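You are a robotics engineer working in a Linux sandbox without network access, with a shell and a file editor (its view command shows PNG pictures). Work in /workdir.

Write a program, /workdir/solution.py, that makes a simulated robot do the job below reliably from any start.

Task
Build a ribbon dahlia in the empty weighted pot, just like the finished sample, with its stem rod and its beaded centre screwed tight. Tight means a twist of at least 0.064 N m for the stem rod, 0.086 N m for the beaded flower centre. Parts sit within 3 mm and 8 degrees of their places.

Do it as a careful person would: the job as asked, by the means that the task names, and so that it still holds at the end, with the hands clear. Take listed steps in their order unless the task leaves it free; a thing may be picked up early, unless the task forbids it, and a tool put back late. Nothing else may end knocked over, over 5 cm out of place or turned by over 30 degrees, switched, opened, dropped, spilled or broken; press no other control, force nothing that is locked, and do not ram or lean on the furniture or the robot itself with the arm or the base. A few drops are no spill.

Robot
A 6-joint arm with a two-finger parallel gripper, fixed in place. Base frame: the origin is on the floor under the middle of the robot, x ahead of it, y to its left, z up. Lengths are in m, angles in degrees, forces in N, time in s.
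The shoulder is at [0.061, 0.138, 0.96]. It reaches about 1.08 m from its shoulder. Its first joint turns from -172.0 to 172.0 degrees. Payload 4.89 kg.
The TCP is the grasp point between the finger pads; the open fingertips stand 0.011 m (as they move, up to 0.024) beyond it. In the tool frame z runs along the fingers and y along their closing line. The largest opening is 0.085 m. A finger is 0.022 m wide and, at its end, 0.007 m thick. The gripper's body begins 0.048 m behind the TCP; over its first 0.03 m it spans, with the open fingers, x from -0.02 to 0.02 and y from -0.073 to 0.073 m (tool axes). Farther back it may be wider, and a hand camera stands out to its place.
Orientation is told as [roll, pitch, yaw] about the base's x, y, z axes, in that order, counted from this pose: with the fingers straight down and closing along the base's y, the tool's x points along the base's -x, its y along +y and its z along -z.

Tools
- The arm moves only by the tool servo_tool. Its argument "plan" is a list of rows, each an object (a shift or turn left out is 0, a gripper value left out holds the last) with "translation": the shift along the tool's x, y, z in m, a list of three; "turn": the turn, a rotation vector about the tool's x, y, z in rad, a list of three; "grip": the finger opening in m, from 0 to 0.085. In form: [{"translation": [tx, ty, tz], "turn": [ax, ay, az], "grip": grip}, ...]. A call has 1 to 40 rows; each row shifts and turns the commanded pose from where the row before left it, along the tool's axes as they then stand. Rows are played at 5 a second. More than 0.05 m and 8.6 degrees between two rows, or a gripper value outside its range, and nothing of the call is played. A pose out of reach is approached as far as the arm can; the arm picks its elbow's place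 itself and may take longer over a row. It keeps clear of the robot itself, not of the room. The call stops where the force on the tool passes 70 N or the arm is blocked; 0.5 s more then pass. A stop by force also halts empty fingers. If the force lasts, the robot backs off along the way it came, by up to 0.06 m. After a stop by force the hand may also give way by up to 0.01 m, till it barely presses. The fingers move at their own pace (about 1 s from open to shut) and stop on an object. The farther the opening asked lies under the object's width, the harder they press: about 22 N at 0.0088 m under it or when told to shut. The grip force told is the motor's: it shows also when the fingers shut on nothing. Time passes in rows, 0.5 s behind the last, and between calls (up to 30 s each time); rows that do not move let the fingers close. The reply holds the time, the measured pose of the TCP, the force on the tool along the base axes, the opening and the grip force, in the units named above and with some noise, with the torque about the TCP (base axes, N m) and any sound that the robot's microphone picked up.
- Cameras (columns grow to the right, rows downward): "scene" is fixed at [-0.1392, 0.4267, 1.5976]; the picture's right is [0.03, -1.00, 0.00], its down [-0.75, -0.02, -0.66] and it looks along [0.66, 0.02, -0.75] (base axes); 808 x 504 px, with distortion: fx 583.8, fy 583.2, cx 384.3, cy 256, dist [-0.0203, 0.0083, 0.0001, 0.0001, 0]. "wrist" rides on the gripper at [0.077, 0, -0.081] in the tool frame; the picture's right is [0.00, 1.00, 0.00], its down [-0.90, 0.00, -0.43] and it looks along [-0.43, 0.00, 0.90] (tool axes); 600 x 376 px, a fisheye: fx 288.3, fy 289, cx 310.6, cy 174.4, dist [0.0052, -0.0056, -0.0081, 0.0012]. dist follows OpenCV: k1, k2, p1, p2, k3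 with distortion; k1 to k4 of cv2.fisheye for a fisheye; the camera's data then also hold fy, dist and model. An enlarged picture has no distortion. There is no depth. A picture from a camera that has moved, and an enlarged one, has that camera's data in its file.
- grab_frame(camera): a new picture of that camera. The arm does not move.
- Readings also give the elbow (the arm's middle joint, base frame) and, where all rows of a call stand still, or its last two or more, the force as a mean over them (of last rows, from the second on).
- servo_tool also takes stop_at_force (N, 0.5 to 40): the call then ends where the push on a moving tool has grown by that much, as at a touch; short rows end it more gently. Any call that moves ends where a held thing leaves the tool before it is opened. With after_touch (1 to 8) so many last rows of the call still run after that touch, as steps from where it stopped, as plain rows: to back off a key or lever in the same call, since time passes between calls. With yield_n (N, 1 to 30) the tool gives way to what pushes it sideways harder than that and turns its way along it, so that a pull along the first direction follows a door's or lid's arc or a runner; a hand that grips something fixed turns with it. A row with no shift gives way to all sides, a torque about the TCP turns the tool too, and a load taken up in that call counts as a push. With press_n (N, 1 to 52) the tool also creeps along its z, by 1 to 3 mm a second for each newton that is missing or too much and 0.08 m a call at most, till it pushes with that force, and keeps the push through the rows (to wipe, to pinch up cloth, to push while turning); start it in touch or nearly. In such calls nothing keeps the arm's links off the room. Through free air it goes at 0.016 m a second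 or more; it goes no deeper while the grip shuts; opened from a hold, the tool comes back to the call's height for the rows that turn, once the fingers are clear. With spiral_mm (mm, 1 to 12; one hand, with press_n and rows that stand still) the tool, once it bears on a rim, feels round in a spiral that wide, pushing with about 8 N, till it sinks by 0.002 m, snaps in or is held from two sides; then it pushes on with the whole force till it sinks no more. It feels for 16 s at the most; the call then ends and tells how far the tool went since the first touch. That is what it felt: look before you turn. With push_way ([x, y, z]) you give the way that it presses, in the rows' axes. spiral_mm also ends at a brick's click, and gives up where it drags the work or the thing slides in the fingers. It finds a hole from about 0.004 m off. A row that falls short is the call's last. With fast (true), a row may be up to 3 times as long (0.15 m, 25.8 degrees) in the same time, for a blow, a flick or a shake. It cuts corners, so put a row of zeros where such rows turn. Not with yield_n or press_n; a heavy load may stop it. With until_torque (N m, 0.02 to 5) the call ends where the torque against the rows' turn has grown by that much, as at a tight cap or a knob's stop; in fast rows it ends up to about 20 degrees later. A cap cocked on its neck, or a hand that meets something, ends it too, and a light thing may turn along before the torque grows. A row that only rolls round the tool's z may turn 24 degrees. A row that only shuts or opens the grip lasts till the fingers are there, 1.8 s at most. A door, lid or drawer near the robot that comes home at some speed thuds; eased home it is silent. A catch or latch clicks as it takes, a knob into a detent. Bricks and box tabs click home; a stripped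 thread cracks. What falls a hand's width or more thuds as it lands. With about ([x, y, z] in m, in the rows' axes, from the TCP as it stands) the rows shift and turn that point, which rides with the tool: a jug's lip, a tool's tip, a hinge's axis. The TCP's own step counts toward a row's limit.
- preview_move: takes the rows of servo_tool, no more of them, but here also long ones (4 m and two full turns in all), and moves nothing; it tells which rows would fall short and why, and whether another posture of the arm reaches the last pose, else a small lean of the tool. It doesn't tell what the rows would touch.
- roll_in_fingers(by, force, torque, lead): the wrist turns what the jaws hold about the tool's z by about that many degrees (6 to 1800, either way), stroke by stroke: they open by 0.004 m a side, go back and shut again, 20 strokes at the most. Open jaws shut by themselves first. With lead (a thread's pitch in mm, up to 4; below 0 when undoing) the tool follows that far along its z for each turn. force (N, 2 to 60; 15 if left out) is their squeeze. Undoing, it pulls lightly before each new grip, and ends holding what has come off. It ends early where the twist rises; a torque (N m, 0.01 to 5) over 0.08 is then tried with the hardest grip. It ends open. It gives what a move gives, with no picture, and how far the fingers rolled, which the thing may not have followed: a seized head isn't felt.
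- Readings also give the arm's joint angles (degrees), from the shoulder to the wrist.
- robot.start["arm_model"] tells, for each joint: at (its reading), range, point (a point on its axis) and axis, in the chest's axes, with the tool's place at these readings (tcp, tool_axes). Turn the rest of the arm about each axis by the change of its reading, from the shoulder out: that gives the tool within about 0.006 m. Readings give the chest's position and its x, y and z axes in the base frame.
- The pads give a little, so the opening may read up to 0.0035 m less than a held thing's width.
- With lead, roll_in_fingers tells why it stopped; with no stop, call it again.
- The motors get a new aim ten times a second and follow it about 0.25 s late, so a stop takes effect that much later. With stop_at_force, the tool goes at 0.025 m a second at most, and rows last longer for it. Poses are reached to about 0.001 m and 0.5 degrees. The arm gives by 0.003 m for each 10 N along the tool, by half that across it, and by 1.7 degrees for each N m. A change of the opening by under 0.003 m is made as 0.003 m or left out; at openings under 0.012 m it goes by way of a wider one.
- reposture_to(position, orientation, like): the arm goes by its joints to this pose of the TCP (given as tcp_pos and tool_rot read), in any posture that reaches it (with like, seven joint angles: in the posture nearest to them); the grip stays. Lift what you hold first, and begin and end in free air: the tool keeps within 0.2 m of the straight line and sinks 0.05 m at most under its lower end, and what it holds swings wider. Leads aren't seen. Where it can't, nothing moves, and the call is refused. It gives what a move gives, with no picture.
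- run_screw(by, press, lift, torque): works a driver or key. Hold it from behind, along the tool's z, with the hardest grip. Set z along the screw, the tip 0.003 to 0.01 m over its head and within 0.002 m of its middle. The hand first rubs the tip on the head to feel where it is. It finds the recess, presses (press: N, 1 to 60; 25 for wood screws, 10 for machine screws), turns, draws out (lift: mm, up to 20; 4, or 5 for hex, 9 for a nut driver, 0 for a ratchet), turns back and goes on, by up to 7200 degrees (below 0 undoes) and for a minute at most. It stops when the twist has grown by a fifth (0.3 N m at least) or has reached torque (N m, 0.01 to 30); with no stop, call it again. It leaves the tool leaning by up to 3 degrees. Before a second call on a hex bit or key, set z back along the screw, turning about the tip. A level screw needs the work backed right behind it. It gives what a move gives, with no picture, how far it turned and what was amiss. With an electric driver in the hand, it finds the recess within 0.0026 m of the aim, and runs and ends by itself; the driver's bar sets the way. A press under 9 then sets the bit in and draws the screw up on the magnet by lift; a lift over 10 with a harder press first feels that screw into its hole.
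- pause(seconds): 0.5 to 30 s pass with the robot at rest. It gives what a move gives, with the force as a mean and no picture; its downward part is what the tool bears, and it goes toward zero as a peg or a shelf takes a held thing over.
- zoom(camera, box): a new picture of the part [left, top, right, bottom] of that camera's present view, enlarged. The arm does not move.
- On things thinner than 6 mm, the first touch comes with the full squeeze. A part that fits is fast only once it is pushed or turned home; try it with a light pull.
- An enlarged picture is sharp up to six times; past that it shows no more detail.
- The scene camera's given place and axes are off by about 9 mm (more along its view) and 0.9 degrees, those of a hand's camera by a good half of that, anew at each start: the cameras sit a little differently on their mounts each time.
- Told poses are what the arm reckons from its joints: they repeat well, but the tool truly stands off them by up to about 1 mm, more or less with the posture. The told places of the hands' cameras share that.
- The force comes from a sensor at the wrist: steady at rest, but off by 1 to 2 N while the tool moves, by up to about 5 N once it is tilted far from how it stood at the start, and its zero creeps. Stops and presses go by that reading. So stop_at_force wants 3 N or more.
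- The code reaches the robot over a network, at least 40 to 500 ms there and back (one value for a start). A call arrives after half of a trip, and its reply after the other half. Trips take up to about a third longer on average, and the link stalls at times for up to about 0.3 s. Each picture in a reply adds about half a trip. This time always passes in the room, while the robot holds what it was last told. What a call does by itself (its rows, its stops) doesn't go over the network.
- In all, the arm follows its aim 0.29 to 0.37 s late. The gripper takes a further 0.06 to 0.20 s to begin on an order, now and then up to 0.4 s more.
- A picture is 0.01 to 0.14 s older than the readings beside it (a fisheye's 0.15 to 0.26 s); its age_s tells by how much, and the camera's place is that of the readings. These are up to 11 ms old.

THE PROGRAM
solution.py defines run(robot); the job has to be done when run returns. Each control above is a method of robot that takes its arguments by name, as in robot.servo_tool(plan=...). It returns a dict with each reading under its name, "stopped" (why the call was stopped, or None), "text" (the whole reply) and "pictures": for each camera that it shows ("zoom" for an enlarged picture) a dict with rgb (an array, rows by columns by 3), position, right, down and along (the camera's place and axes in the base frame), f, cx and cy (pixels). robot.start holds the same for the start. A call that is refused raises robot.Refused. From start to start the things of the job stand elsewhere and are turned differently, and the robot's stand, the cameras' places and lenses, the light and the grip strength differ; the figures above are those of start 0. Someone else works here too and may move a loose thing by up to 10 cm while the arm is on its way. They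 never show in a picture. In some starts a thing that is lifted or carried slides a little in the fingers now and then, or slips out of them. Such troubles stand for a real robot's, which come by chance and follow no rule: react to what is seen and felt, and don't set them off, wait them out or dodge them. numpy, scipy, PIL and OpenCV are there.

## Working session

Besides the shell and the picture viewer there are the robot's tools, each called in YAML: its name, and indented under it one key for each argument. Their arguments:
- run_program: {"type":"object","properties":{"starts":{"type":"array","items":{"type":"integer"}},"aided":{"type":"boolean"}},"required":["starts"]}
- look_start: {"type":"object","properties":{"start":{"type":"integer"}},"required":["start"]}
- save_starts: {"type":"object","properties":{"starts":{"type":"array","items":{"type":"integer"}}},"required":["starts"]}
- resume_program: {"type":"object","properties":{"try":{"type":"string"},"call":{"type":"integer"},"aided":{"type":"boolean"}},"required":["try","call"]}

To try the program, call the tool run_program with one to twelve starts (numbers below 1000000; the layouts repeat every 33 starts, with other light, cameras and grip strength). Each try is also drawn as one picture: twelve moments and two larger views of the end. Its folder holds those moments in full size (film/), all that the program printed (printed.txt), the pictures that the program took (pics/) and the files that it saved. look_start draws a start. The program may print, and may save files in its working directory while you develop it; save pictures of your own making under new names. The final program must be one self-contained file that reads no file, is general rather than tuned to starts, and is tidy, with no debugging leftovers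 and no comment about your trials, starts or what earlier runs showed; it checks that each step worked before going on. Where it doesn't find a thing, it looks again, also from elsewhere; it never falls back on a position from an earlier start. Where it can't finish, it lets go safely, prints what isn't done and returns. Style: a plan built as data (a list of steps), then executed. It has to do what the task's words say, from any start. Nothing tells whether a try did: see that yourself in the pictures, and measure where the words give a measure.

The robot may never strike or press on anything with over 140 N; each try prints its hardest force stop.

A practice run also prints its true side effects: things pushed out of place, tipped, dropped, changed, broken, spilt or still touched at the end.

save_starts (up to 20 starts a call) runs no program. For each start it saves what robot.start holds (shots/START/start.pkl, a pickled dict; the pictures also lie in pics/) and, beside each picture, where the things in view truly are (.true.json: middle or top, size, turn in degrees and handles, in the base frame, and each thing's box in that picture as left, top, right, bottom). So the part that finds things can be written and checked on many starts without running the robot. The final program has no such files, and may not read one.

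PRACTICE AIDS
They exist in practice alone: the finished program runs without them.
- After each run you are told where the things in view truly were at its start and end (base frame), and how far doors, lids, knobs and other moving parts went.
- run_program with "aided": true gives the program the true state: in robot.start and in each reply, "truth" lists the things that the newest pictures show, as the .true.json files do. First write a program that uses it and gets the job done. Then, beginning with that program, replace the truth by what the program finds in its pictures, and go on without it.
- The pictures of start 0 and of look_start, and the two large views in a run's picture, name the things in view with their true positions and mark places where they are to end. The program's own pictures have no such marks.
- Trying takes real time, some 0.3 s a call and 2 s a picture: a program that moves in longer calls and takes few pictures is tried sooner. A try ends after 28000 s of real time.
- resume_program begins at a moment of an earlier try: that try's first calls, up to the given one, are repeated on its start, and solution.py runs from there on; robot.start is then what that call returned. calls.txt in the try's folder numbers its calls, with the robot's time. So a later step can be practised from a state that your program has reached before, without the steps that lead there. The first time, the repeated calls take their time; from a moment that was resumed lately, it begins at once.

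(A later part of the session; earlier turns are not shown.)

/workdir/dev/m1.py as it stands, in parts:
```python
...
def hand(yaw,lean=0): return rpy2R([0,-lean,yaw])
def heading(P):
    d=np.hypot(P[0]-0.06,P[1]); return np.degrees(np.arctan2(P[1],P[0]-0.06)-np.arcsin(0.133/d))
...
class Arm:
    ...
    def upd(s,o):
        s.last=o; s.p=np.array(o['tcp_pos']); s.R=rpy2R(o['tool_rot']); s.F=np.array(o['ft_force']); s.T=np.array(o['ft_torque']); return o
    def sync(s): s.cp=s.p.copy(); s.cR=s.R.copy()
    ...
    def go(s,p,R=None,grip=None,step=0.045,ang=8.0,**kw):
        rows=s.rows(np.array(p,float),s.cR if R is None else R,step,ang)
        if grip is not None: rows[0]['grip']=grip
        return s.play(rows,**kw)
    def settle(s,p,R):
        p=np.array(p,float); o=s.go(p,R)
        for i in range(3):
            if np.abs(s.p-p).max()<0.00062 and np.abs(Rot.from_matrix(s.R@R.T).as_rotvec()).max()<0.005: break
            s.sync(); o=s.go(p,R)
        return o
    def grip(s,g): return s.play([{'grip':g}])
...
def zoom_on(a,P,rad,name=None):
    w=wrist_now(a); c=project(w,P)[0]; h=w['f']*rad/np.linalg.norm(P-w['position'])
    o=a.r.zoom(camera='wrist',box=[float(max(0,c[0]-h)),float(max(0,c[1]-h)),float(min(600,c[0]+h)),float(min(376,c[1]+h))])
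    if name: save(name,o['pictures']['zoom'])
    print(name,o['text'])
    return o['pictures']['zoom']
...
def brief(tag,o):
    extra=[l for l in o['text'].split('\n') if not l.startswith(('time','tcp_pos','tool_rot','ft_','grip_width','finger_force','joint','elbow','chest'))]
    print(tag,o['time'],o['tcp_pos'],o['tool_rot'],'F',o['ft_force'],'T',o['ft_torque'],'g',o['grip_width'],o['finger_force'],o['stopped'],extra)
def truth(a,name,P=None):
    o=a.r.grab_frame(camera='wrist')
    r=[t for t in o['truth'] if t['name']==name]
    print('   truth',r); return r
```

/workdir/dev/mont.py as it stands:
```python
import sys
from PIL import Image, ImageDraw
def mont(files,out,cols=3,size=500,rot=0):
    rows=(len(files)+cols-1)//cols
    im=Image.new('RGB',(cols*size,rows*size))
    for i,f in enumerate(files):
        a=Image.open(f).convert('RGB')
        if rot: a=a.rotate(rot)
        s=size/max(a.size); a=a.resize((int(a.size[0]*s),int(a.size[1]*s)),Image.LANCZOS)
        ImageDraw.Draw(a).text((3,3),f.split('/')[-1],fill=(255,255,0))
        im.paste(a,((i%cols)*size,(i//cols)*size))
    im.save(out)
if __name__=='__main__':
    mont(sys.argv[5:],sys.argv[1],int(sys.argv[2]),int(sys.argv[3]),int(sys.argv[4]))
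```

run_program:
  starts: [2]
  aided: true

```text
start 2: the program ran to its end; ended at 139 s after 48 calls; force stops 0; side effects: none; picture: runs/009_start2/film.png
truly, at the start (base frame, m): weighted pot middle [0.592, 0.507, 0.786], turned -44.0 degrees; stem sleeve middle [0.594, 0.359, 0.789], turned -46.0 degrees; leaf collar middle [0.683, 0.25, 0.785], turned -46.0 degrees; stem sleeve middle [0.628, 0.322, 0.789], turned -46.0 degrees; leaf collar middle [0.759, 0.24, 0.785], turned -46.0 degrees; calyx middle [0.407, 0.481, 0.785], turned 133.0 degrees; largest petal ring middle [0.274, 0.765, 0.785], turned 25.0 degrees; large petal ring middle [0.499, 0.605, 0.787], turned -48.0 degrees; medium petal ring middle [0.681, 0.405, 0.789], turned -46.0 degrees; small petal ring middle [0.77, 0.327, 0.79], turned -46.0 degrees; smallest petal ring middle [0.429, 0.688, 0.789], turned 144.0 degrees; stem rod middle [0.85, 0.258, 0.862], turned -46.0 degrees; beaded flower centre middle [0.76, 0.171, 0.792], turned -46.0 degrees; stem parts board middle [0.72, 0.306, 0.769], turned -46.0 degrees
truly, at the end (base frame, m): weighted pot middle [0.592, 0.507, 0.786], turned -44.0 degrees; stem sleeve middle [0.594, 0.359, 0.789], turned -46.0 degrees; leaf collar middle [0.683, 0.25, 0.785], turned -46.0 degrees; stem sleeve middle [0.628, 0.322, 0.789], turned -46.0 degrees; leaf collar middle [0.759, 0.24, 0.785], turned -46.0 degrees; calyx middle [0.407, 0.481, 0.785], turned 133.0 degrees; largest petal ring middle [0.274, 0.765, 0.785], turned 25.0 degrees; large petal ring middle [0.499, 0.605, 0.787], turned -48.0 degrees; medium petal ring middle [0.681, 0.405, 0.789], turned -46.0 degrees; small petal ring middle [0.77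, 0.327, 0.79], turned -46.0 degrees; smallest petal ring middle [0.429, 0.688, 0.789], turned 144.0 degrees; stem rod middle [0.592, 0.507, 0.896], turned 136.0 degrees; beaded flower centre middle [0.76, 0.171, 0.792], turned -46.0 degrees; finished dahlia middle [0.797, 0.59, 0.884], turned -67.0 degrees; stem parts board middle [0.72, 0.306, 0.769], turned -46.0 degrees; petal board middle [0.361, 0.643, 0.769], turned -49.0 degrees
8.0, 'tilt': 0, 'foot_top_z': [0.81, 0.994]}]
  stroke 24.9 [0.5916, 0.5068, 0.9848] [0.0, 0.1, -106.9] tw 0.010 0.030 4.5 [0.2, -0.1, 3.3] [-0.03, -0.01, 0.03] 0.006 
  stroke 36.4 [0.5918, 0.5069, 0.9847] [0.0, 0.1, -106.5] tw -0.000 0.010 3.9 [0.0, -0.3, 2.6] [0.02, -0.01, 0.01] 0.006 
  stroke 47.9 [0.5919, 0.5067, 0.9848] [-0.1, 0.1, -106.4] tw -0.010 0.020 3.9 [-0.6, -0.7, 4.0] [0.01, -0.02, 0.02] 0.006 
  stroke 58.8 [0.5918, 0.507, 0.9848] [0.0, 0.0, -106.4] tw -0.000 0.010 4.0 [-0.2, -0.2, 2.8] [0.01, -0.02, 0.01] 0.006 
  stroke 70.3 [0.5919, 0.5071, 0.985] [0.0, 0.0, -106.3] tw -0.000 0.010 4.2 [-0.1, -0.1, 3.7] [-0.01, -0.02, 0.01] 0.006 
  stroke 81.3 [0.5921, 0.5068, 0.9852] [-0.2, 0.1, -106.3] tw 0.010 0.010 5.7 [-0.9, -0.5, 4.1] [-0.01, -0.03, 0.01] 0.006 
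  stroke 92.5 [0.592, 0.5069, 0.9852] [-0.1, 0.1, -106.5] tw -0.010 0.000 4.0 [-0.9, -0.7, 4.5] [-0.02, -0.07, 0.0] 0.006 
  stroke 104.7 [0.5917, 0.5068, 0.9845] [-0.1, 0.0, -106.6] tw -0.010 0.060 3.8 [-1.0, -0.4, 3.0] [0.0, -0.04, 0.06] 0.006 
   truth [{'name': 'stem rod', 'centre': [0.592, 0.507, 0.896], 'size': [0.019, 0.019, 0.184], 'yaw': 137.0, 'tilt': 0, 'foot_top_z': [0.804, 0.988]}]
   truth [{'name': 'weighted pot', 'centre': [0.592, 0.507, 0.786], 'size': [0.106, 0.106, 0.052], 'yaw': -44.0, 'tilt': 0, 'foot_top_z': [0.76, 0.812]}]
  stroke 117.9 [0.5918, 0.5065, 0.9836] [-0.1, -0.1, -106.8] tw 0.020 0.040 4.1 [-0.2, 0.2, 0.4] [-0.04, -0.01, 0.04] 0.006 
   truth [{'name': 'stem rod', 'centre': [0.592, 0.507, 0.896], 'size': [0.019, 0.019, 0.184], 'yaw': 136.0, 'tilt': 0, 'foot_top_z': [0.804, 0.988]}]
   truth [{'name': 'weighted pot', 'centre': [0.592, 0.507, 0.786], 'size': [0.106, 0.106, 0.052], 'yaw': -44.0, 'tilt': 0, 'foot_top_z': [0.76, 0.812]}]
  stroke 131.1 [0.5919, 0.5069, 0.9837] [-0.2, 0.1, -106.6] tw 0.020 0.060 3.8 [-0.3, -0.1, 0.6] [-0.02, -0.13, 0.06] 0.006 
   truth [{'name': 'stem rod', 'centre': [0.592, 0.507, 0.896], 'size': [0.019, 0.019, 0.184], 'yaw': 136.0, 'tilt': 0, 'foot_top_z': [0.804, 0.988]}]
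   truth [{'name': 'weighted pot', 'centre': [0.592, 0.507, 0.786], 'size': [0.106, 0.106, 0.052], 'yaw': -44.0, 'tilt': 0, 'foot_top_z': [0.76, 0.812]}]
   truth [{'name': 'stem rod', 'centre': [0.592, 0.507, 0.896], 'size': [0.019, 0.019, 0.184], 'yaw': 136.0, 'tilt': 0, 'foot_top_z': [0.804, 0.988]}]
   truth [{'name': 'weighted pot', 'centre': [0.592, 0.507, 0.786], 'size': [0.106, 0.106, 0.052], 'yaw': -44.0, 'tilt': 0, 'foot_top_z': [0.76, 0.812]}]
```

```bash
cd /workdir; cat runs/009_start2/printed.txt | sed "s/'size': [^]]*], //; s/'mean force[^]]*]'//" | cut -c1-220; tail -3 runs/009_start2/calls.txt
```

```text
at 4.0 [0.8498, 0.2582, 0.9455] [0.0, 0.2, 8.9] F [-0.4, -0.2, 0.5] T [0.01, -0.06, 0.02] g 0.0304 0.1 None []
grip 5.9 [0.8499, 0.2582, 0.9455] [0.0, 0.2, 8.9] F [-0.3, -0.3, 0.4] T [0.03, -0.05, 0.01] g 0.006 23.8 None []
up 8.2 [0.8497, 0.258, 1.0003] [-0.1, 0.2, 8.9] F [0.1, -0.3, -1.1] T [0.05, 0.01, 0.0] g 0.006 23.7 None []
over 16.0 [0.5915, 0.5073, 0.9921] [0.1, 0.1, 173.3] F [0.0, -0.1, -0.4] T [0.02, -0.01, 0.01] g 0.006 24.1 None []
in 18.0 [0.5915, 0.5071, 0.9857] [0.0, 0.1, 173.3] F [0.1, -0.1, 0.6] T [-0.01, -0.04, 0.01] g 0.006 23.7 stopped in row 5: the force on the tool changed by as much as was asked; the commanded pose now lies on the row's 
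   truth [{'name': 'stem rod', 'centre': [0.592, 0.507, 0.902], 'yaw': 118.0, 'tilt': 0, 'foot_top_z': [0.81, 0.994]}]
  stroke 24.9 [0.5916, 0.5068, 0.9848] [0.0, 0.1, -106.9] tw 0.010 0.030 4.5 [0.2, -0.1, 3.3] [-0.03, -0.01, 0.03] 0.006 
  stroke 36.4 [0.5918, 0.5069, 0.9847] [0.0, 0.1, -106.5] tw -0.000 0.010 3.9 [0.0, -0.3, 2.6] [0.02, -0.01, 0.01] 0.006 
  stroke 47.9 [0.5919, 0.5067, 0.9848] [-0.1, 0.1, -106.4] tw -0.010 0.020 3.9 [-0.6, -0.7, 4.0] [0.01, -0.02, 0.02] 0.006 
  stroke 58.8 [0.5918, 0.507, 0.9848] [0.0, 0.0, -106.4] tw -0.000 0.010 4.0 [-0.2, -0.2, 2.8] [0.01, -0.02, 0.01] 0.006 
  stroke 70.3 [0.5919, 0.5071, 0.985] [0.0, 0.0, -106.3] tw -0.000 0.010 4.2 [-0.1, -0.1, 3.7] [-0.01, -0.02, 0.01] 0.006 
  stroke 81.3 [0.5921, 0.5068, 0.9852] [-0.2, 0.1, -106.3] tw 0.010 0.010 5.7 [-0.9, -0.5, 4.1] [-0.01, -0.03, 0.01] 0.006 
  stroke 92.5 [0.592, 0.5069, 0.9852] [-0.1, 0.1, -106.5] tw -0.010 0.000 4.0 [-0.9, -0.7, 4.5] [-0.02, -0.07, 0.0] 0.006 
  stroke 104.7 [0.5917, 0.5068, 0.9845] [-0.1, 0.0, -106.6] tw -0.010 0.060 3.8 [-1.0, -0.4, 3.0] [0.0, -0.04, 0.06] 0.006 
   truth [{'name': 'stem rod', 'centre': [0.592, 0.507, 0.896], 'yaw': 137.0, 'tilt': 0, 'foot_top_z': [0.804, 0.988]}]
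   truth [{'name': 'weighted pot', 'centre': [0.592, 0.507, 0.786], 'yaw': -44.0, 'tilt': 0, 'foot_top_z': [0.76, 0.812]}]
  stroke 117.9 [0.5918, 0.5065, 0.9836] [-0.1, -0.1, -106.8] tw 0.020 0.040 4.1 [-0.2, 0.2, 0.4] [-0.04, -0.01, 0.04] 0.006 
   truth [{'name': 'stem rod', 'centre': [0.592, 0.507, 0.896], 'yaw': 136.0, 'tilt': 0, 'foot_top_z': [0.804, 0.988]}]
   truth [{'name': 'weighted pot', 'centre': [0.592, 0.507, 0.786], 'yaw': -44.0, 'tilt': 0, 'foot_top_z': [0.76, 0.812]}]
  stroke 131.1 [0.5919, 0.5069, 0.9837] [-0.2, 0.1, -106.6] tw 0.020 0.060 3.8 [-0.3, -0.1, 0.6] [-0.02, -0.13, 0.06] 0.006 
   truth [{'name': 'stem rod', 'centre': [0.592, 0.507, 0.896], 'yaw': 136.0, 'tilt': 0, 'foot_top_z': [0.804, 0.988]}]
   truth [{'name': 'weighted pot', 'centre': [0.592, 0.507, 0.786], 'yaw': -44.0, 'tilt': 0, 'foot_top_z': [0.76, 0.812]}]
   truth [{'name': 'stem rod', 'centre': [0.592, 0.507, 0.896], 'yaw': 136.0, 'tilt': 0, 'foot_top_z': [0.804, 0.988]}]
   truth [{'name': 'weighted pot', 'centre': [0.592, 0.507, 0.786], 'yaw': -44.0, 'tilt': 0, 'foot_top_z': [0.76, 0.812]}]
46 137.7 s servo_tool
47 138.2 s grab_frame
48 138.9 s grab_frame
```

```bash
cd /workdir; cat dev/m1.py > solution.py; cat >> solution.py <<'EOF'
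def tw(a): return -a.T@a.R[:,2]
def run(robot):
    a=Arm(robot)
    pot=np.array([0.5918,0.5069,0.0]); h=heading(pot); L=35
    R=hand(h+25,L)
    tip=lambda P,R,d=0.021: np.array(P)-R[:,2]*d
    C=pot+[0,0,0.822]
    a.go(a.p+[0,0,0.0],R,grip=0.04)
    a.go(tip(C,R,0.08)+[0,0,0.15],R)
    a.go(tip(C,R,0.08),R)
    brief('at',a.settle(tip(C,R),R))
    zoom_on(a,C,0.03,'c0')
    brief('grip',a.grip(0))
    brief('press',a.go(tip(C-[0,0,0.004],R),R,step=0.002))
    zoom_on(a,C,0.03,'c1')
    for i in range(14):
        R=hand(h+25-(1 if i<8 else 3)*(i+1)+(0 if i<8 else 16),L)
        o=a.go(tip(C-[0,0,0.004],R),R); brief('t %.3f'%(tw(a)/np.cos(np.radians(L))),o)
        if i%3==1: truth(a,'stem rod');truth(a,'weighted pot')
    brief('rel',a.go(tip(C,R),R)); brief('open %.3f'%tw(a),a.grip(0.04)); print(tw(a))
    a.go(tip(C,R,0.08),R); a.go(tip(C,R,0.08)+[0,0,0.15],R)
    truth(a,'stem rod');truth(a,'weighted pot')
    parts=[('stem sleeve',[0.594,0.359],0.022),('leaf collar',[0.683,0.25],0.014),('stem sleeve',[0.628,0.322],0.022),('leaf collar',[0.759,0.24],0.014),('calyx',[0.407,0.481],0.015),
      ('largest petal ring',[0.274,0.765],0.013),('large petal ring',[0.499,0.605],0.013),('medium petal ring',[0.681,0.405],0.013),('small petal ring',[0.77,0.327],0.013),('smallest petal ring',[0.429,0.688],0.013)]
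    a.go([a.p[0],a.p[1],1.04],hand(h))
    for k,(name,xy,H) in enumerate(parts):
        P=np.array([xy[0],xy[1],0.778+H]); R=hand(heading(P))
        a.go([P[0],P[1],1.04],R,grip=0.024)
        a.go(P+[0,0,0.04],R); a.settle(P+[0,0,0.032],R)
        o=a.go(P+[0,0,0.024-(0.012 if H>0.02 else 0.007)],R,step=0.002,stop_at_force=3); brief(name+' down',o)
        brief('grip',a.grip(0))
        zoom_on(a,P,0.025,'g%d'%k)
        dz=a.p[2]-0.778
        brief('lift',a.go([P[0],P[1],1.04],R))
        R=hand(h)
        a.go([pot[0],pot[1],1.04],R)
        a.settle([pot[0],pot[1],0.988+0.003+dz],R)
        zoom_on(a,pot+[0,0,0.995],0.025,'h%d'%k)
        o=a.go([pot[0],pot[1],0.988-0.038],R,step=0.004,stop_at_force=3); brief('thread',o)
        brief('open',a.grip(0.024))
        a.go([pot[0],pot[1],1.04],R)
        o=robot.zoom(camera='scene',box=[330,100,530,300]); print([(t['name'],t['centre'],t['yaw'],t['tilt'],t['foot_top_z']) for t in o['truth'] if t['name'] in (name,'weighted pot')])
EOF
```

```text
(no output)
```

resume_program:
  try: "runs/009_start2"
  call: 46
  aided: true

```text
start 2: the program crashed; ended at 145 s after 4 calls; force stops 0; side effects: none; picture: runs/010_start2/film.png
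truly, at the start (base frame, m): weighted pot middle [0.592, 0.507, 0.786], turned -44.0 degrees; stem sleeve middle [0.594, 0.359, 0.789], turned -46.0 degrees; leaf collar middle [0.683, 0.25, 0.785], turned -46.0 degrees; stem sleeve middle [0.628, 0.322, 0.789], turned -46.0 degrees; leaf collar middle [0.759, 0.24, 0.785], turned -46.0 degrees; calyx middle [0.407, 0.481, 0.785], turned 133.0 degrees; largest petal ring middle [0.274, 0.765, 0.785], turned 25.0 degrees; large petal ring middle [0.499, 0.605, 0.787], turned -48.0 degrees; medium petal ring middle [0.681, 0.405, 0.789], turned -46.0 degrees; small petal ring middle [0.77, 0.327, 0.79], turned -46.0 degrees; smallest petal ring middle [0.429, 0.688, 0.789], turned 144.0 degrees; stem rod middle [0.85, 0.258, 0.862], turned -46.0 degrees; beaded flower centre middle [0.76, 0.171, 0.792], turned -46.0 degrees; stem parts board middle [0.72, 0.306, 0.769], turned -46.0 degrees
truly, at the end (base frame, m): weighted pot middle [0.592, 0.507, 0.786], turned -44.0 degrees; stem sleeve middle [0.594, 0.359, 0.789], turned -46.0 degrees; leaf collar middle [0.683, 0.25, 0.785], turned -46.0 degrees; leaf collar middle [0.759, 0.24, 0.785], turned -46.0 degrees; calyx middle [0.407, 0.481, 0.785], turned 133.0 degrees; largest petal ring middle [0.274, 0.765, 0.785], turned 25.0 degrees; large petal ring middle [0.499, 0.605, 0.787], turned -48.0 degrees; medium petal ring middle [0.681, 0.405, 0.789], turned -46.0 degrees; small petal ring middle [0.77, 0.327, 0.79], turned -46.0 degrees; smallest petal ring middle [0.429, 0.688, 0.789], turned 144.0 degrees; stem rod middle [0.592, 0.507, 0.896], turned 136.0 degrees; beaded flower centre middle [0.76, 0.171, 0.792], turned -46.0 degrees; finished dahlia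 middle [0.797, 0.59, 0.884], turned -67.0 degrees; stem parts board middle [0.72, 0.306, 0.769], turned -46.0 degrees; petal board middle [0.361, 0.643, 0.769], turned -49.0 degrees; ribbon offcut middle [0.866, 0.444, 0.761], its own corners [[0.848, 0.44, 0.762], [0.865, 0.43, 0.762], [0.879, 0.451, 0.761], [0.872, 0.455, 0.761]], 100% lying open
at 144.9 [0.5855, 0.4971, 0.8398] [0.3, -35.1, 58.1] F [-0.2, -1.3, 1.2] T [0.01, 0.01, 0.09] g 0.04 0.1 None []
Traceback (most recent call last):
  File "solution.py", line 92, in run
    zoom_on(a,C,0.03,'c0')
    ~~~~~~~^^^^^^^^^^^^^^^
  File "solution.py", line 67, in zoom_on
    w=wrist_now(a); c=project(w,P)[0]; h=w['f']*rad/np.linalg.norm(P-w['position'])
  File "solution.py", line 61, in wrist_now
    w=a.r.start['pictures']['wrist']; p0=np.array(a.r.start['tcp_pos']); Rs=rpy2R(a.r.start['tool_rot'])
      ~~~~~~~~~~~~~~~~~~~~~^^^^^^^^^
KeyError: 'wrist'
```

```bash
cd /workdir; ls runs; cat runs/010*/printed.txt | sed "s/'size': [^]]*], //; s/'mean force[^]]*]'//" | grep -v "times; it" | cut -c1-200
```

```text
002_start1
004_start0
005_start0
006_start0
007_start0
008_start0
009_start2
010_start2
at 144.9 [0.5855, 0.4971, 0.8398] [0.3, -35.1, 58.1] F [-0.2, -1.3, 1.2] T [0.01, 0.01, 0.09] g 0.04 0.1 None []
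Traceback (most recent call last):
  File "solution.py", line 92, in run
    zoom_on(a,C,0.03,'c0')
    ~~~~~~~^^^^^^^^^^^^^^^
  File "solution.py", line 67, in zoom_on
    w=wrist_now(a); c=project(w,P)[0]; h=w['f']*rad/np.linalg.norm(P-w['position'])
  File "solution.py", line 61, in wrist_now
    w=a.r.start['pictures']['wrist']; p0=np.array(a.r.start['tcp_pos']); Rs=rpy2R(a.r.start['tool_rot'])
      ~~~~~~~~~~~~~~~~~~~~~^^^^^^^^^
KeyError: 'wrist'
```

```bash
cd /workdir; for f in dev/m1.py solution.py; do python3 - $f <<'EOF'
import sys
f=sys.argv[1]; s=open(f).read()
s=s.replace("s.r=robot; s.upd(robot.start); s.sync()","s.r=robot; s.upd(robot.start); s.sync(); s.w=robot.start['pictures'].get('wrist') or robot.grab_frame(camera='wrist')['pictures']['wrist']")
s=s.replace("w=a.r.start['pictures']['wrist'];","w=a.w;")
open(f,'w').write(s)
EOF
done
```

```text
(no output)
```

resume_program:
  try: "runs/009_start2"
  call: 46
  aided: true

```text
start 2: the program ran to its end; ended at 477 s after 211 calls; force stops 0; side effects: none; picture: runs/011_start2/film.png
truly, at the start (base frame, m): weighted pot middle [0.592, 0.507, 0.786], turned -44.0 degrees; stem sleeve middle [0.594, 0.359, 0.789], turned -46.0 degrees; leaf collar middle [0.683, 0.25, 0.785], turned -46.0 degrees; stem sleeve middle [0.628, 0.322, 0.789], turned -46.0 degrees; leaf collar middle [0.759, 0.24, 0.785], turned -46.0 degrees; calyx middle [0.407, 0.481, 0.785], turned 133.0 degrees; largest petal ring middle [0.274, 0.765, 0.785], turned 25.0 degrees; large petal ring middle [0.499, 0.605, 0.787], turned -48.0 degrees; medium petal ring middle [0.681, 0.405, 0.789], turned -46.0 degrees; small petal ring middle [0.77, 0.327, 0.79], turned -46.0 degrees; smallest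 petal ring middle [0.429, 0.688, 0.789], turned 144.0 degrees; stem rod middle [0.85, 0.258, 0.862], turned -46.0 degrees; beaded flower centre middle [0.76, 0.171, 0.792], turned -46.0 degrees; stem parts board middle [0.72, 0.306, 0.769], turned -46.0 degrees
truly, at the end (base frame, m): weighted pot middle [0.592, 0.507, 0.786], turned -44.0 degrees; leaf collar middle [0.592, 0.507, 0.855], turned -34.0 degrees; leaf collar middle [0.592, 0.506, 0.891], turned -23.0 degrees; calyx middle [0.404, 0.483, 0.785], turned 132.0 degrees; largest petal ring middle [0.592, 0.506, 0.904], turned -8.0 degrees; large petal ring middle [0.592, 0.506, 0.92], turned -58.0 degrees; medium petal ring middle [0.593, 0.506, 0.935], turned -35.0 degrees; small petal ring middle [0.77, 0.327, 0.79], turned -47.0 degrees; smallest petal ring middle [0.429, 0.688, 0.789], turned 144.0 degrees; stem rod middle [0.592, 0.507, 0.896], turned 118.0 degrees; beaded flower centre middle [0.76, 0.171, 0.792], turned -46.0 degrees; finished dahlia middle [0.797, 0.59, 0.884], turned -67.0 degrees; stem parts board middle [0.72, 0.306, 0.769], turned -46.0 degrees; petal board middle [0.361, 0.643, 0.769], turned -49.0 degrees; ribbon petal middle [0.682, 0.768, 0.762], its own corners [[0.673, 0.776, 0.761], [0.68, 0.758, 0.762], [0.69, 0.764, 0.761], [0.684, 0.778, 0.761]], 100% lying open; ribbon offcut middle [0.866, 0.444, 0.761], its own corners [[0.848, 0.44, 0.762], [0.865, 0.43, 0.762], [0.879, 0.451, 0.761], [0.872, 0.455, 0.761]], 100% lying open
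3, 0.327, 0.8899] [-0.2, 0.0, 15.1] F [0.1, -0.1, -0.5] T [0.02, 0.0, 0.0] g 0.0 20.1 stopped in row 3: the held thing left the tool; the commanded pose is now the measured one ['stopped in row 3: the held thing left the tool; the commanded pose is now the measured one']
h8 5.47 times; it has an f, cx and cy of its own
thread 449.2 [0.5923, 0.5074, 1.012] [-0.3, -0.1, 33.2] F [-0.1, 0.3, 1.1] T [-0.03, -0.07, 0.02] g 0.0 15.6 stopped in row 6: the force on the tool changed by as much as was asked; the commanded pose now lies on the row's line, as far along as the tool got ["stopped in row 6: the force on the tool changed by as much as was asked; the commanded pose now lies on the row's line, as far along as the tool got"]
open 450.9 [0.5923, 0.5074, 1.012] [-0.3, -0.1, 33.2] F [-0.3, 0.1, 0.1] T [-0.02, -0.06, 0.01] g 0.024 0.0 None ['mean force: [-0.26, 0.06, 0.27]']
[('weighted pot', [0.592, 0.507, 0.786], -44.0, 0, [0.76, 0.812]), ('small petal ring', [0.77, 0.327, 0.79], -47.0, 0, [0.778, 0.802])]
smallest petal ring down 460.5 [0.4291, 0.6875, 0.8199] [0.3, 0.0, 51.8] F [-0.2, -0.2, 0.9] T [0.02, -0.07, 0.01] g 0.024 0.1 stopped in row 5: the force on the tool changed by as much as was asked; the commanded pose now lies on the row's line, as far along as the tool got ["stopped in row 5: the force on the tool changed by as much as was asked; the commanded pose now lies on the row's line, as far along as the tool got"]
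grip 462.4 [0.4279, 0.6871, 0.82] [0.3, 0.0, 51.8] F [-0.2, -0.1, 0.5] T [0.03, -0.04, 0.01] g 0.0 20.8 None ['mean force: [-0.19, -0.13, 0.49]']
g9 5.33 times; it has an f, cx and cy of its own
lift 465.2 [0.4282, 0.6885, 1.0399] [0.0, 0.3, 52.3] F [-0.1, 0.0, -0.6] T [0.0, -0.03, -0.01] g 0.0 20.3 None []
h9 5.68 times; it has an f, cx and cy of its own
thread 473.2 [0.5923, 0.5073, 1.012] [0.0, 0.2, 33.1] F [-0.4, -0.1, 0.8] T [0.02, -0.08, 0.01] g 0.0 15.4 stopped in row 8: the force on the tool changed by as much as was asked; the commanded pose now lies on the row's line, as far along as the tool got ["stopped in row 8: the force on the tool changed by as much as was asked; the commanded pose now lies on the row's line, as far along as the tool got"]
open 474.9 [0.5923, 0.5073, 1.012] [0.0, 0.1, 33.1] F [-0.2, -0.1, 0.5] T [0.02, -0.04, 0.01] g 0.024 0.1 None ['mean force: [-0.31, -0.09, 0.61]']
[('weighted pot', [0.592, 0.507, 0.786], -44.0, 0, [0.76, 0.812]), ('smallest petal ring', [0.429, 0.688, 0.789], 144.0, 0, [0.778, 0.8])]
```

```bash
cd /workdir; cat runs/011*/printed.txt | sed "s/'size': [^]]*], //; s/'mean force[^]]*]'//" | grep -v "times; it" | cut -c1-200
```

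```text
at 148.1 [0.5859, 0.4968, 0.8386] [0.2, -35.1, 58.2] F [-0.6, -1.6, 1.1] T [0.05, -0.04, 0.05] g 0.04 0.1 None []
grip 150.7 [0.5858, 0.4969, 0.8387] [0.2, -35.0, 58.3] F [-0.8, -1.3, 1.2] T [0.02, 0.0, 0.11] g 0.0188 24.8 None []
press 152.4 [0.5857, 0.4968, 0.8386] [0.1, -35.4, 58.3] F [0.7, 0.1, 8.7] T [0.11, -0.06, 0.05] g 0.0188 24.9 None []
t 0.159 154.4 [0.5856, 0.4968, 0.8387] [0.2, -35.4, 57.5] F [-1.6, -1.6, 9.1] T [0.06, -0.07, 0.14] g 0.0188 24.4 None []
t 0.196 155.7 [0.5854, 0.4969, 0.8387] [0.2, -35.4, 56.6] F [-1.1, -2.5, 8.7] T [0.08, -0.08, 0.18] g 0.0188 25.0 None []
   truth [{'name': 'stem rod', 'centre': [0.592, 0.507, 0.896], 'yaw': 134.0, 'tilt': 0, 'foot_top_z': [0.804, 0.988]}]
   truth [{'name': 'weighted pot', 'centre': [0.592, 0.507, 0.786], 'yaw': -44.0, 'tilt': 0, 'foot_top_z': [0.76, 0.812]}]
t 0.141 158.4 [0.585, 0.497, 0.8386] [0.1, -35.6, 55.5] F [-0.6, -1.7, 9.4] T [0.01, -0.01, 0.14] g 0.0188 24.8 None []
t 0.183 159.7 [0.5848, 0.4971, 0.8386] [0.2, -35.6, 54.6] F [-0.8, -1.1, 9.4] T [0.03, -0.08, 0.15] g 0.0188 25.0 None []
t 0.216 160.9 [0.5847, 0.4972, 0.8386] [0.2, -35.6, 53.4] F [-1.2, -1.7, 9.5] T [0.05, -0.12, 0.17] g 0.0188 24.9 None []
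   truth [{'name': 'stem rod', 'centre': [0.592, 0.507, 0.896], 'yaw': 131.0, 'tilt': 0, 'foot_top_z': [0.804, 0.988]}]
   truth [{'name': 'weighted pot', 'centre': [0.592, 0.507, 0.786], 'yaw': -44.0, 'tilt': 0, 'foot_top_z': [0.76, 0.812]}]
t 0.188 163.6 [0.5845, 0.4973, 0.8386] [0.2, -35.6, 52.6] F [-1.6, -1.1, 9.2] T [0.04, -0.1, 0.15] g 0.0188 24.7 None []
t 0.206 164.9 [0.5847, 0.4977, 0.8386] [0.3, -35.5, 51.5] F [-1.4, -1.0, 8.9] T [0.03, -0.09, 0.17] g 0.0188 24.7 None []
t 0.211 166.2 [0.5845, 0.4978, 0.8386] [0.3, -35.5, 50.7] F [-1.2, -1.2, 9.2] T [0.04, -0.09, 0.18] g 0.0188 24.8 None []
   truth [{'name': 'stem rod', 'centre': [0.592, 0.507, 0.896], 'yaw': 129.0, 'tilt': 0, 'foot_top_z': [0.804, 0.988]}]
   truth [{'name': 'weighted pot', 'centre': [0.592, 0.507, 0.786], 'yaw': -44.0, 'tilt': 0, 'foot_top_z': [0.76, 0.812]}]
t 0.193 169.1 [0.5838, 0.4981, 0.8386] [0.4, -35.5, 47.5] F [-0.1, -2.0, 9.6] T [0.08, -0.08, 0.19] g 0.0188 25.2 None []
t 0.194 170.4 [0.5834, 0.4985, 0.8386] [0.5, -35.4, 44.5] F [-1.4, -0.7, 9.5] T [0.06, -0.01, 0.22] g 0.0188 24.6 None []
t 0.158 171.6 [0.5828, 0.499, 0.8384] [0.2, -35.4, 41.5] F [2.3, 0.8, 9.3] T [0.1, 0.06, 0.24] g 0.0188 25.3 None []
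   truth [{'name': 'stem rod', 'centre': [0.592, 0.507, 0.896], 'yaw': 121.0, 'tilt': 0, 'foot_top_z': [0.804, 0.988]}]
   truth [{'name': 'weighted pot', 'centre': [0.592, 0.507, 0.786], 'yaw': -44.0, 'tilt': 0, 'foot_top_z': [0.76, 0.812]}]
t 0.195 174.3 [0.5825, 0.4994, 0.8384] [0.3, -35.3, 38.6] F [-0.9, -0.7, 9.4] T [0.09, 0.01, 0.25] g 0.0188 24.7 None []
t 0.188 175.5 [0.5823, 0.5001, 0.8382] [0.2, -35.6, 35.4] F [2.9, 0.4, 7.2] T [0.08, 0.01, 0.24] g 0.0188 25.1 None []
t 0.317 176.8 [0.5821, 0.5005, 0.838] [0.2, -35.4, 32.6] F [0.1, -1.2, 7.7] T [0.08, 0.01, 0.37] g 0.0188 24.7 None []
   truth [{'name': 'stem rod', 'centre': [0.592, 0.507, 0.896], 'yaw': 118.0, 'tilt': 0, 'foot_top_z': [0.804, 0.988]}]
   truth [{'name': 'weighted pot', 'centre': [0.592, 0.507, 0.786], 'yaw': -44.0, 'tilt': 0, 'foot_top_z': [0.76, 0.812]}]
rel 179.5 [0.5821, 0.5005, 0.8381] [0.2, -35.3, 32.5] F [3.2, 0.7, 1.5] T [0.09, -0.01, 0.29] g 0.0188 24.8 None []
open 0.196 181.2 [0.5816, 0.5001, 0.8384] [0.2, -34.7, 32.4] F [-0.1, -0.7, 1.4] T [-0.02, 0.09, 0.09] g 0.04 0.0 None []
0.055849962953495425
   truth [{'name': 'stem rod', 'centre': [0.592, 0.507, 0.896], 'yaw': 118.0, 'tilt': 0, 'foot_top_z': [0.804, 0.988]}]
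   truth [{'name': 'weighted pot', 'centre': [0.592, 0.507, 0.786], 'yaw': -44.0, 'tilt': 0, 'foot_top_z': [0.76, 0.812]}]
stem sleeve down 198.1 [0.5941, 0.3593, 0.8126] [0.0, 0.0, 21.7] F [-0.3, 0.0, 0.8] T [-0.02, -0.07, 0.0] g 0.024 0.0 None []
grip 199.8 [0.5942, 0.3593, 0.8128] [0.0, 0.0, 21.8] F [-0.1, -0.1, 0.8] T [0.0, -0.05, 0.01] g 0.0128 24.2 None []
lift 202.8 [0.5939, 0.3583, 1.0401] [0.0, 0.0, 21.8] F [-0.2, 0.1, -0.3] T [-0.02, -0.05, -0.02] g 0.0128 25.1 None []
thread 215.4 [0.5918, 0.5069, 0.956] [0.0, -0.2, 33.3] F [0.3, 0.5, -0.4] T [-0.03, -0.09, -0.01] g 0.0128 24.9 stopped in row 19: the force on the tool changed by as much as was asked; the commanded 
open 216.9 [0.5918, 0.507, 0.956] [0.0, -0.2, 33.3] F [-0.4, 0.0, -0.1] T [0.0, -0.08, -0.01] g 0.024 0.1 None []
[('weighted pot', [0.592, 0.507, 0.786], -44.0, 0, [0.76, 0.812]), ('stem sleeve', [0.592, 0.507, 0.837], -28.0, 0, [0.826, 0.848]), ('stem sleeve', [0.628, 0.322, 0.789], -46.0, 0, [0.778, 0.8])]
leaf collar down 228.9 [0.6826, 0.2501, 0.8086] [0.2, -0.1, 10.4] F [-0.3, 0.2, 0.7] T [-0.03, -0.08, 0.0] g 0.024 0.1 None []
grip 230.6 [0.6826, 0.2501, 0.8087] [0.2, -0.1, 10.4] F [-0.2, 0.0, 0.8] T [-0.01, -0.06, 0.0] g 0.014 24.5 None []
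lift 233.6 [0.6821, 0.2501, 1.0408] [0.2, -0.1, 10.4] F [-0.2, 0.1, 0.1] T [-0.02, -0.04, -0.02] g 0.014 25.4 None []
thread 246.6 [0.5918, 0.5069, 0.9498] [0.2, -0.3, 33.1] F [-0.3, -0.2, 0.4] T [0.01, -0.07, 0.0] g 0.014 24.3 None []
open 248.1 [0.5918, 0.5069, 0.95] [-0.3, -0.3, 33.1] F [-0.3, 0.0, 0.8] T [-0.02, -0.07, 0.01] g 0.024 0.0 None []
[('weighted pot', [0.592, 0.507, 0.786], -44.0, 0, [0.76, 0.812]), ('leaf collar', [0.592, 0.507, 0.855], -34.0, 0, [0.848, 0.862]), ('leaf collar', [0.759, 0.24, 0.785], -46.0, 0, [0.778, 0.792])]
stem sleeve down 259.2 [0.6278, 0.3224, 0.8122] [0.1, -0.2, 17.8] F [-0.2, -0.2, 0.3] T [0.04, -0.06, 0.0] g 0.024 0.2 None []
grip 260.9 [0.6279, 0.3224, 0.8123] [0.1, -0.2, 17.3] F [-0.1, -0.1, 0.5] T [0.0, -0.04, 0.0] g 0.0128 24.4 None []
lift 263.9 [0.6265, 0.3219, 1.0403] [0.1, -0.1, 17.3] F [-0.3, 0.0, -0.3] T [-0.01, -0.08, -0.03] g 0.0128 24.3 None []
thread 273.0 [0.592, 0.5071, 1.0139] [0.0, 0.1, 33.3] F [-0.7, -0.1, 0.2] T [-0.05, -0.09, -0.02] g 0.0128 24.8 stopped in row 5: the force on the tool changed by as much as was asked; the commanded p
open 274.5 [0.5921, 0.5071, 1.0138] [0.0, 0.1, 33.3] F [-0.3, 0.4, 0.0] T [-0.05, -0.07, 0.0] g 0.024 0.0 None [, 'heard: thud']
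[('weighted pot', [0.592, 0.507, 0.786], -44.0, 0, [0.76, 0.812]), ('stem sleeve', [0.592, 0.507, 0.837], -28.0, 0, [0.826, 0.848]), ('stem sleeve', [0.592, 0.506, 0.873], -26.0, 0, [0.862, 0.884])]
leaf collar down 288.1 [0.7581, 0.2404, 0.8088] [0.2, 0.2, 8.4] F [0.2, -0.1, 0.7] T [0.02, 0.01, 0.01] g 0.024 0.1 None []
grip 289.8 [0.7581, 0.2404, 0.809] [0.2, 0.2, 8.4] F [0.1, -0.3, 1.0] T [0.04, -0.01, 0.01] g 0.014 24.8 None []
lift 292.8 [0.7585, 0.2398, 1.0397] [0.2, 0.2, 8.4] F [0.1, 0.0, -0.6] T [-0.01, 0.0, -0.01] g 0.014 25.0 None []
thread 304.5 [0.5917, 0.5068, 1.0178] [0.1, -0.3, 33.4] F [-0.3, -0.2, -0.2] T [0.01, -0.08, 0.0] g 0.014 24.6 stopped in row 3: the force on the tool changed by as much as was asked; the commanded po
open 306.2 [0.5916, 0.5068, 1.0178] [0.1, -0.3, 33.4] F [-0.3, 0.0, -0.4] T [-0.01, -0.07, 0.0] g 0.024 0.1 None []
[('weighted pot', [0.592, 0.507, 0.786], -44.0, 0, [0.76, 0.812]), ('leaf collar', [0.592, 0.507, 0.855], -34.0, 0, [0.848, 0.862]), ('leaf collar', [0.592, 0.506, 0.891], -23.0, 0, [0.884, 0.898])]
calyx down 317.5 [0.4072, 0.481, 0.8154] [0.1, -0.2, 41.4] F [-0.3, 0.1, 1.2] T [0.0, -0.06, 0.0] g 0.0236 0.0 stopped in row 8: the force on the tool changed by as much as was asked; the commanded po
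grip 319.6 [0.4067, 0.4805, 0.8169] [0.1, -0.3, 41.4] F [-0.1, -0.2, 4.2] T [-0.09, -0.03, 0.01] g 0.0 15.1 None []
lift 321.7 [0.4067, 0.4804, 0.9174] [0.2, -0.4, 41.4] F [-0.4, -0.5, -0.5] T [0.06, -0.07, -0.01] g 0.0 19.9 stopped in row 3: the held thing left the tool; the commanded pose is now the measured one 
thread 328.1 [0.5912, 0.507, 1.0119] [0.2, -0.2, 33.4] F [-0.4, 0.1, 1.2] T [-0.01, -0.06, 0.0] g 0.0 15.3 stopped in row 7: the force on the tool changed by as much as was asked; the commanded pose n
open 329.8 [0.5912, 0.507, 1.0119] [0.2, -0.2, 33.4] F [-0.2, 0.1, 0.5] T [0.0, -0.04, 0.0] g 0.024 0.1 None []
[('weighted pot', [0.592, 0.507, 0.786], -44.0, 0, [0.76, 0.812]), ('calyx', [0.404, 0.483, 0.785], 132.0, 0, [0.778, 0.793])]
largest petal ring down 344.0 [0.2737, 0.7654, 0.8074] [0.0, 0.2, 64.6] F [-0.1, -0.1, 0.5] T [0.02, -0.03, 0.01] g 0.024 0.1 None []
grip 345.6 [0.2737, 0.7654, 0.8075] [0.0, 0.2, 64.6] F [-0.4, -0.1, 0.5] T [0.03, -0.07, 0.01] g 0.016 24.6 None []
lift 348.6 [0.2731, 0.7656, 1.0403] [0.0, 0.2, 64.6] F [0.0, 0.2, -0.4] T [-0.02, -0.03, -0.01] g 0.016 24.7 None []
thread 361.1 [0.592, 0.5066, 0.9501] [0.1, 0.2, 33.4] F [-0.2, -0.1, 0.6] T [0.03, -0.08, 0.01] g 0.016 24.2 None []
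open 362.6 [0.592, 0.5067, 0.9504] [0.1, 0.2, 33.4] F [-0.3, -0.1, 0.6] T [0.01, -0.08, 0.01] g 0.0236 0.1 None []
[('weighted pot', [0.592, 0.507, 0.786], -44.0, 0, [0.76, 0.812]), ('largest petal ring', [0.592, 0.506, 0.905], -8.0, 0, [0.898, 0.911])]
large petal ring down 375.1 [0.499, 0.6046, 0.8075] [-0.2, -0.2, 43.6] F [0.2, 0.1, 0.6] T [-0.01, 0.01, 0.0] g 0.0236 0.0 None []
grip 376.7 [0.499, 0.6046, 0.8074] [-0.2, -0.2, 43.6] F [0.1, 0.2, 0.6] T [-0.04, 0.0, 0.01] g 0.0156 24.5 None []
lift 379.7 [0.4981, 0.6053, 1.0399] [-0.2, -0.1, 43.5] F [-0.3, 0.1, -0.2] T [-0.01, -0.06, 0.0] g 0.0156 24.7 None []
thread 390.5 [0.5914, 0.5068, 0.9499] [0.1, -0.2, 33.0] F [-0.4, 0.2, 0.6] T [-0.05, -0.07, 0.03] g 0.0156 24.3 None []
open 392.0 [0.5913, 0.5067, 0.9498] [0.1, 0.3, 33.0] F [-0.5, 0.2, 0.7] T [-0.03, -0.09, 0.01] g 0.0236 0.1 None []
[('weighted pot', [0.592, 0.507, 0.786], -44.0, 0, [0.76, 0.812]), ('large petal ring', [0.592, 0.506, 0.92], -58.0, 0, [0.911, 0.929])]
medium petal ring down 406.2 [0.6809, 0.4054, 0.8089] [0.2, -0.2, 22.5] F [-0.3, 0.1, 2.0] T [-0.02, -0.03, 0.01] g 0.0236 0.0 None []
grip 407.9 [0.6808, 0.4053, 0.8088] [0.2, -0.2, 22.5] F [-0.1, 0.3, 0.9] T [-0.04, -0.03, 0.01] g 0.0156 24.4 None []
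lift 410.9 [0.6803, 0.4051, 1.0406] [0.2, -0.2, 22.5] F [0.1, -0.2, -0.3] T [0.03, 0.0, -0.01] g 0.0156 25.3 None []
thread 419.9 [0.5921, 0.5073, 1.0173] [0.0, 0.3, 33.1] F [0.7, -0.1, -0.2] T [0.06, -0.03, -0.01] g 0.0156 24.8 stopped in row 3: the force on the tool changed by as much as was asked; the commanded p
open 421.4 [0.5911, 0.5068, 1.0173] [0.0, 0.3, 33.1] F [0.0, -0.3, 0.1] T [0.04, -0.01, 0.0] g 0.024 0.2 None []
[('weighted pot', [0.592, 0.507, 0.786], -44.0, 0, [0.76, 0.812]), ('medium petal ring', [0.593, 0.506, 0.935], -35.0, 0, [0.924, 0.946])]
small petal ring down 437.1 [0.7707, 0.3272, 0.8135] [0.0, -0.2, 15.1] F [-0.2, 0.0, 1.2] T [0.01, -0.05, 0.02] g 0.024 0.0 stopped in row 7: the force on the tool changed by as much as was asked; the
grip 439.0 [0.7704, 0.3269, 0.8148] [0.0, -0.1, 15.1] F [-1.1, -0.3, 3.6] T [-0.01, 0.03, 0.01] g 0.0 14.6 None []
lift 441.1 [0.7703, 0.327, 0.8899] [-0.2, 0.0, 15.1] F [0.1, -0.1, -0.5] T [0.02, 0.0, 0.0] g 0.0 20.1 stopped in row 3: the held thing left the tool; the commanded pose is now the measured one ['stop
thread 449.2 [0.5923, 0.5074, 1.012] [-0.3, -0.1, 33.2] F [-0.1, 0.3, 1.1] T [-0.03, -0.07, 0.02] g 0.0 15.6 stopped in row 6: the force on the tool changed by as much as was asked; the commanded pose
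open 450.9 [0.5923, 0.5074, 1.012] [-0.3, -0.1, 33.2] F [-0.3, 0.1, 0.1] T [-0.02, -0.06, 0.01] g 0.024 0.0 None []
[('weighted pot', [0.592, 0.507, 0.786], -44.0, 0, [0.76, 0.812]), ('small petal ring', [0.77, 0.327, 0.79], -47.0, 0, [0.778, 0.802])]
smallest petal ring down 460.5 [0.4291, 0.6875, 0.8199] [0.3, 0.0, 51.8] F [-0.2, -0.2, 0.9] T [0.02, -0.07, 0.01] g 0.024 0.1 stopped in row 5: the force on the tool changed by as much as was asked; 
grip 462.4 [0.4279, 0.6871, 0.82] [0.3, 0.0, 51.8] F [-0.2, -0.1, 0.5] T [0.03, -0.04, 0.01] g 0.0 20.8 None []
lift 465.2 [0.4282, 0.6885, 1.0399] [0.0, 0.3, 52.3] F [-0.1, 0.0, -0.6] T [0.0, -0.03, -0.01] g 0.0 20.3 None []
thread 473.2 [0.5923, 0.5073, 1.012] [0.0, 0.2, 33.1] F [-0.4, -0.1, 0.8] T [0.02, -0.08, 0.01] g 0.0 15.4 stopped in row 8: the force on the tool changed by as much as was asked; the commanded pose n
open 474.9 [0.5923, 0.5073, 1.012] [0.0, 0.1, 33.1] F [-0.2, -0.1, 0.5] T [0.02, -0.04, 0.01] g 0.024 0.1 None []
[('weighted pot', [0.592, 0.507, 0.786], -44.0, 0, [0.76, 0.812]), ('smallest petal ring', [0.429, 0.688, 0.789], 144.0, 0, [0.778, 0.8])]
```

```bash
cd /workdir/runs/011_start2; python3 ../../dev/mont.py ../../view/a.png 4 400 180 c0.png c1.png g0.png g1.png g4.png g5.png g7.png g8.png g9.png h0.png h3.png h7.png
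```

```text
(no output)
```

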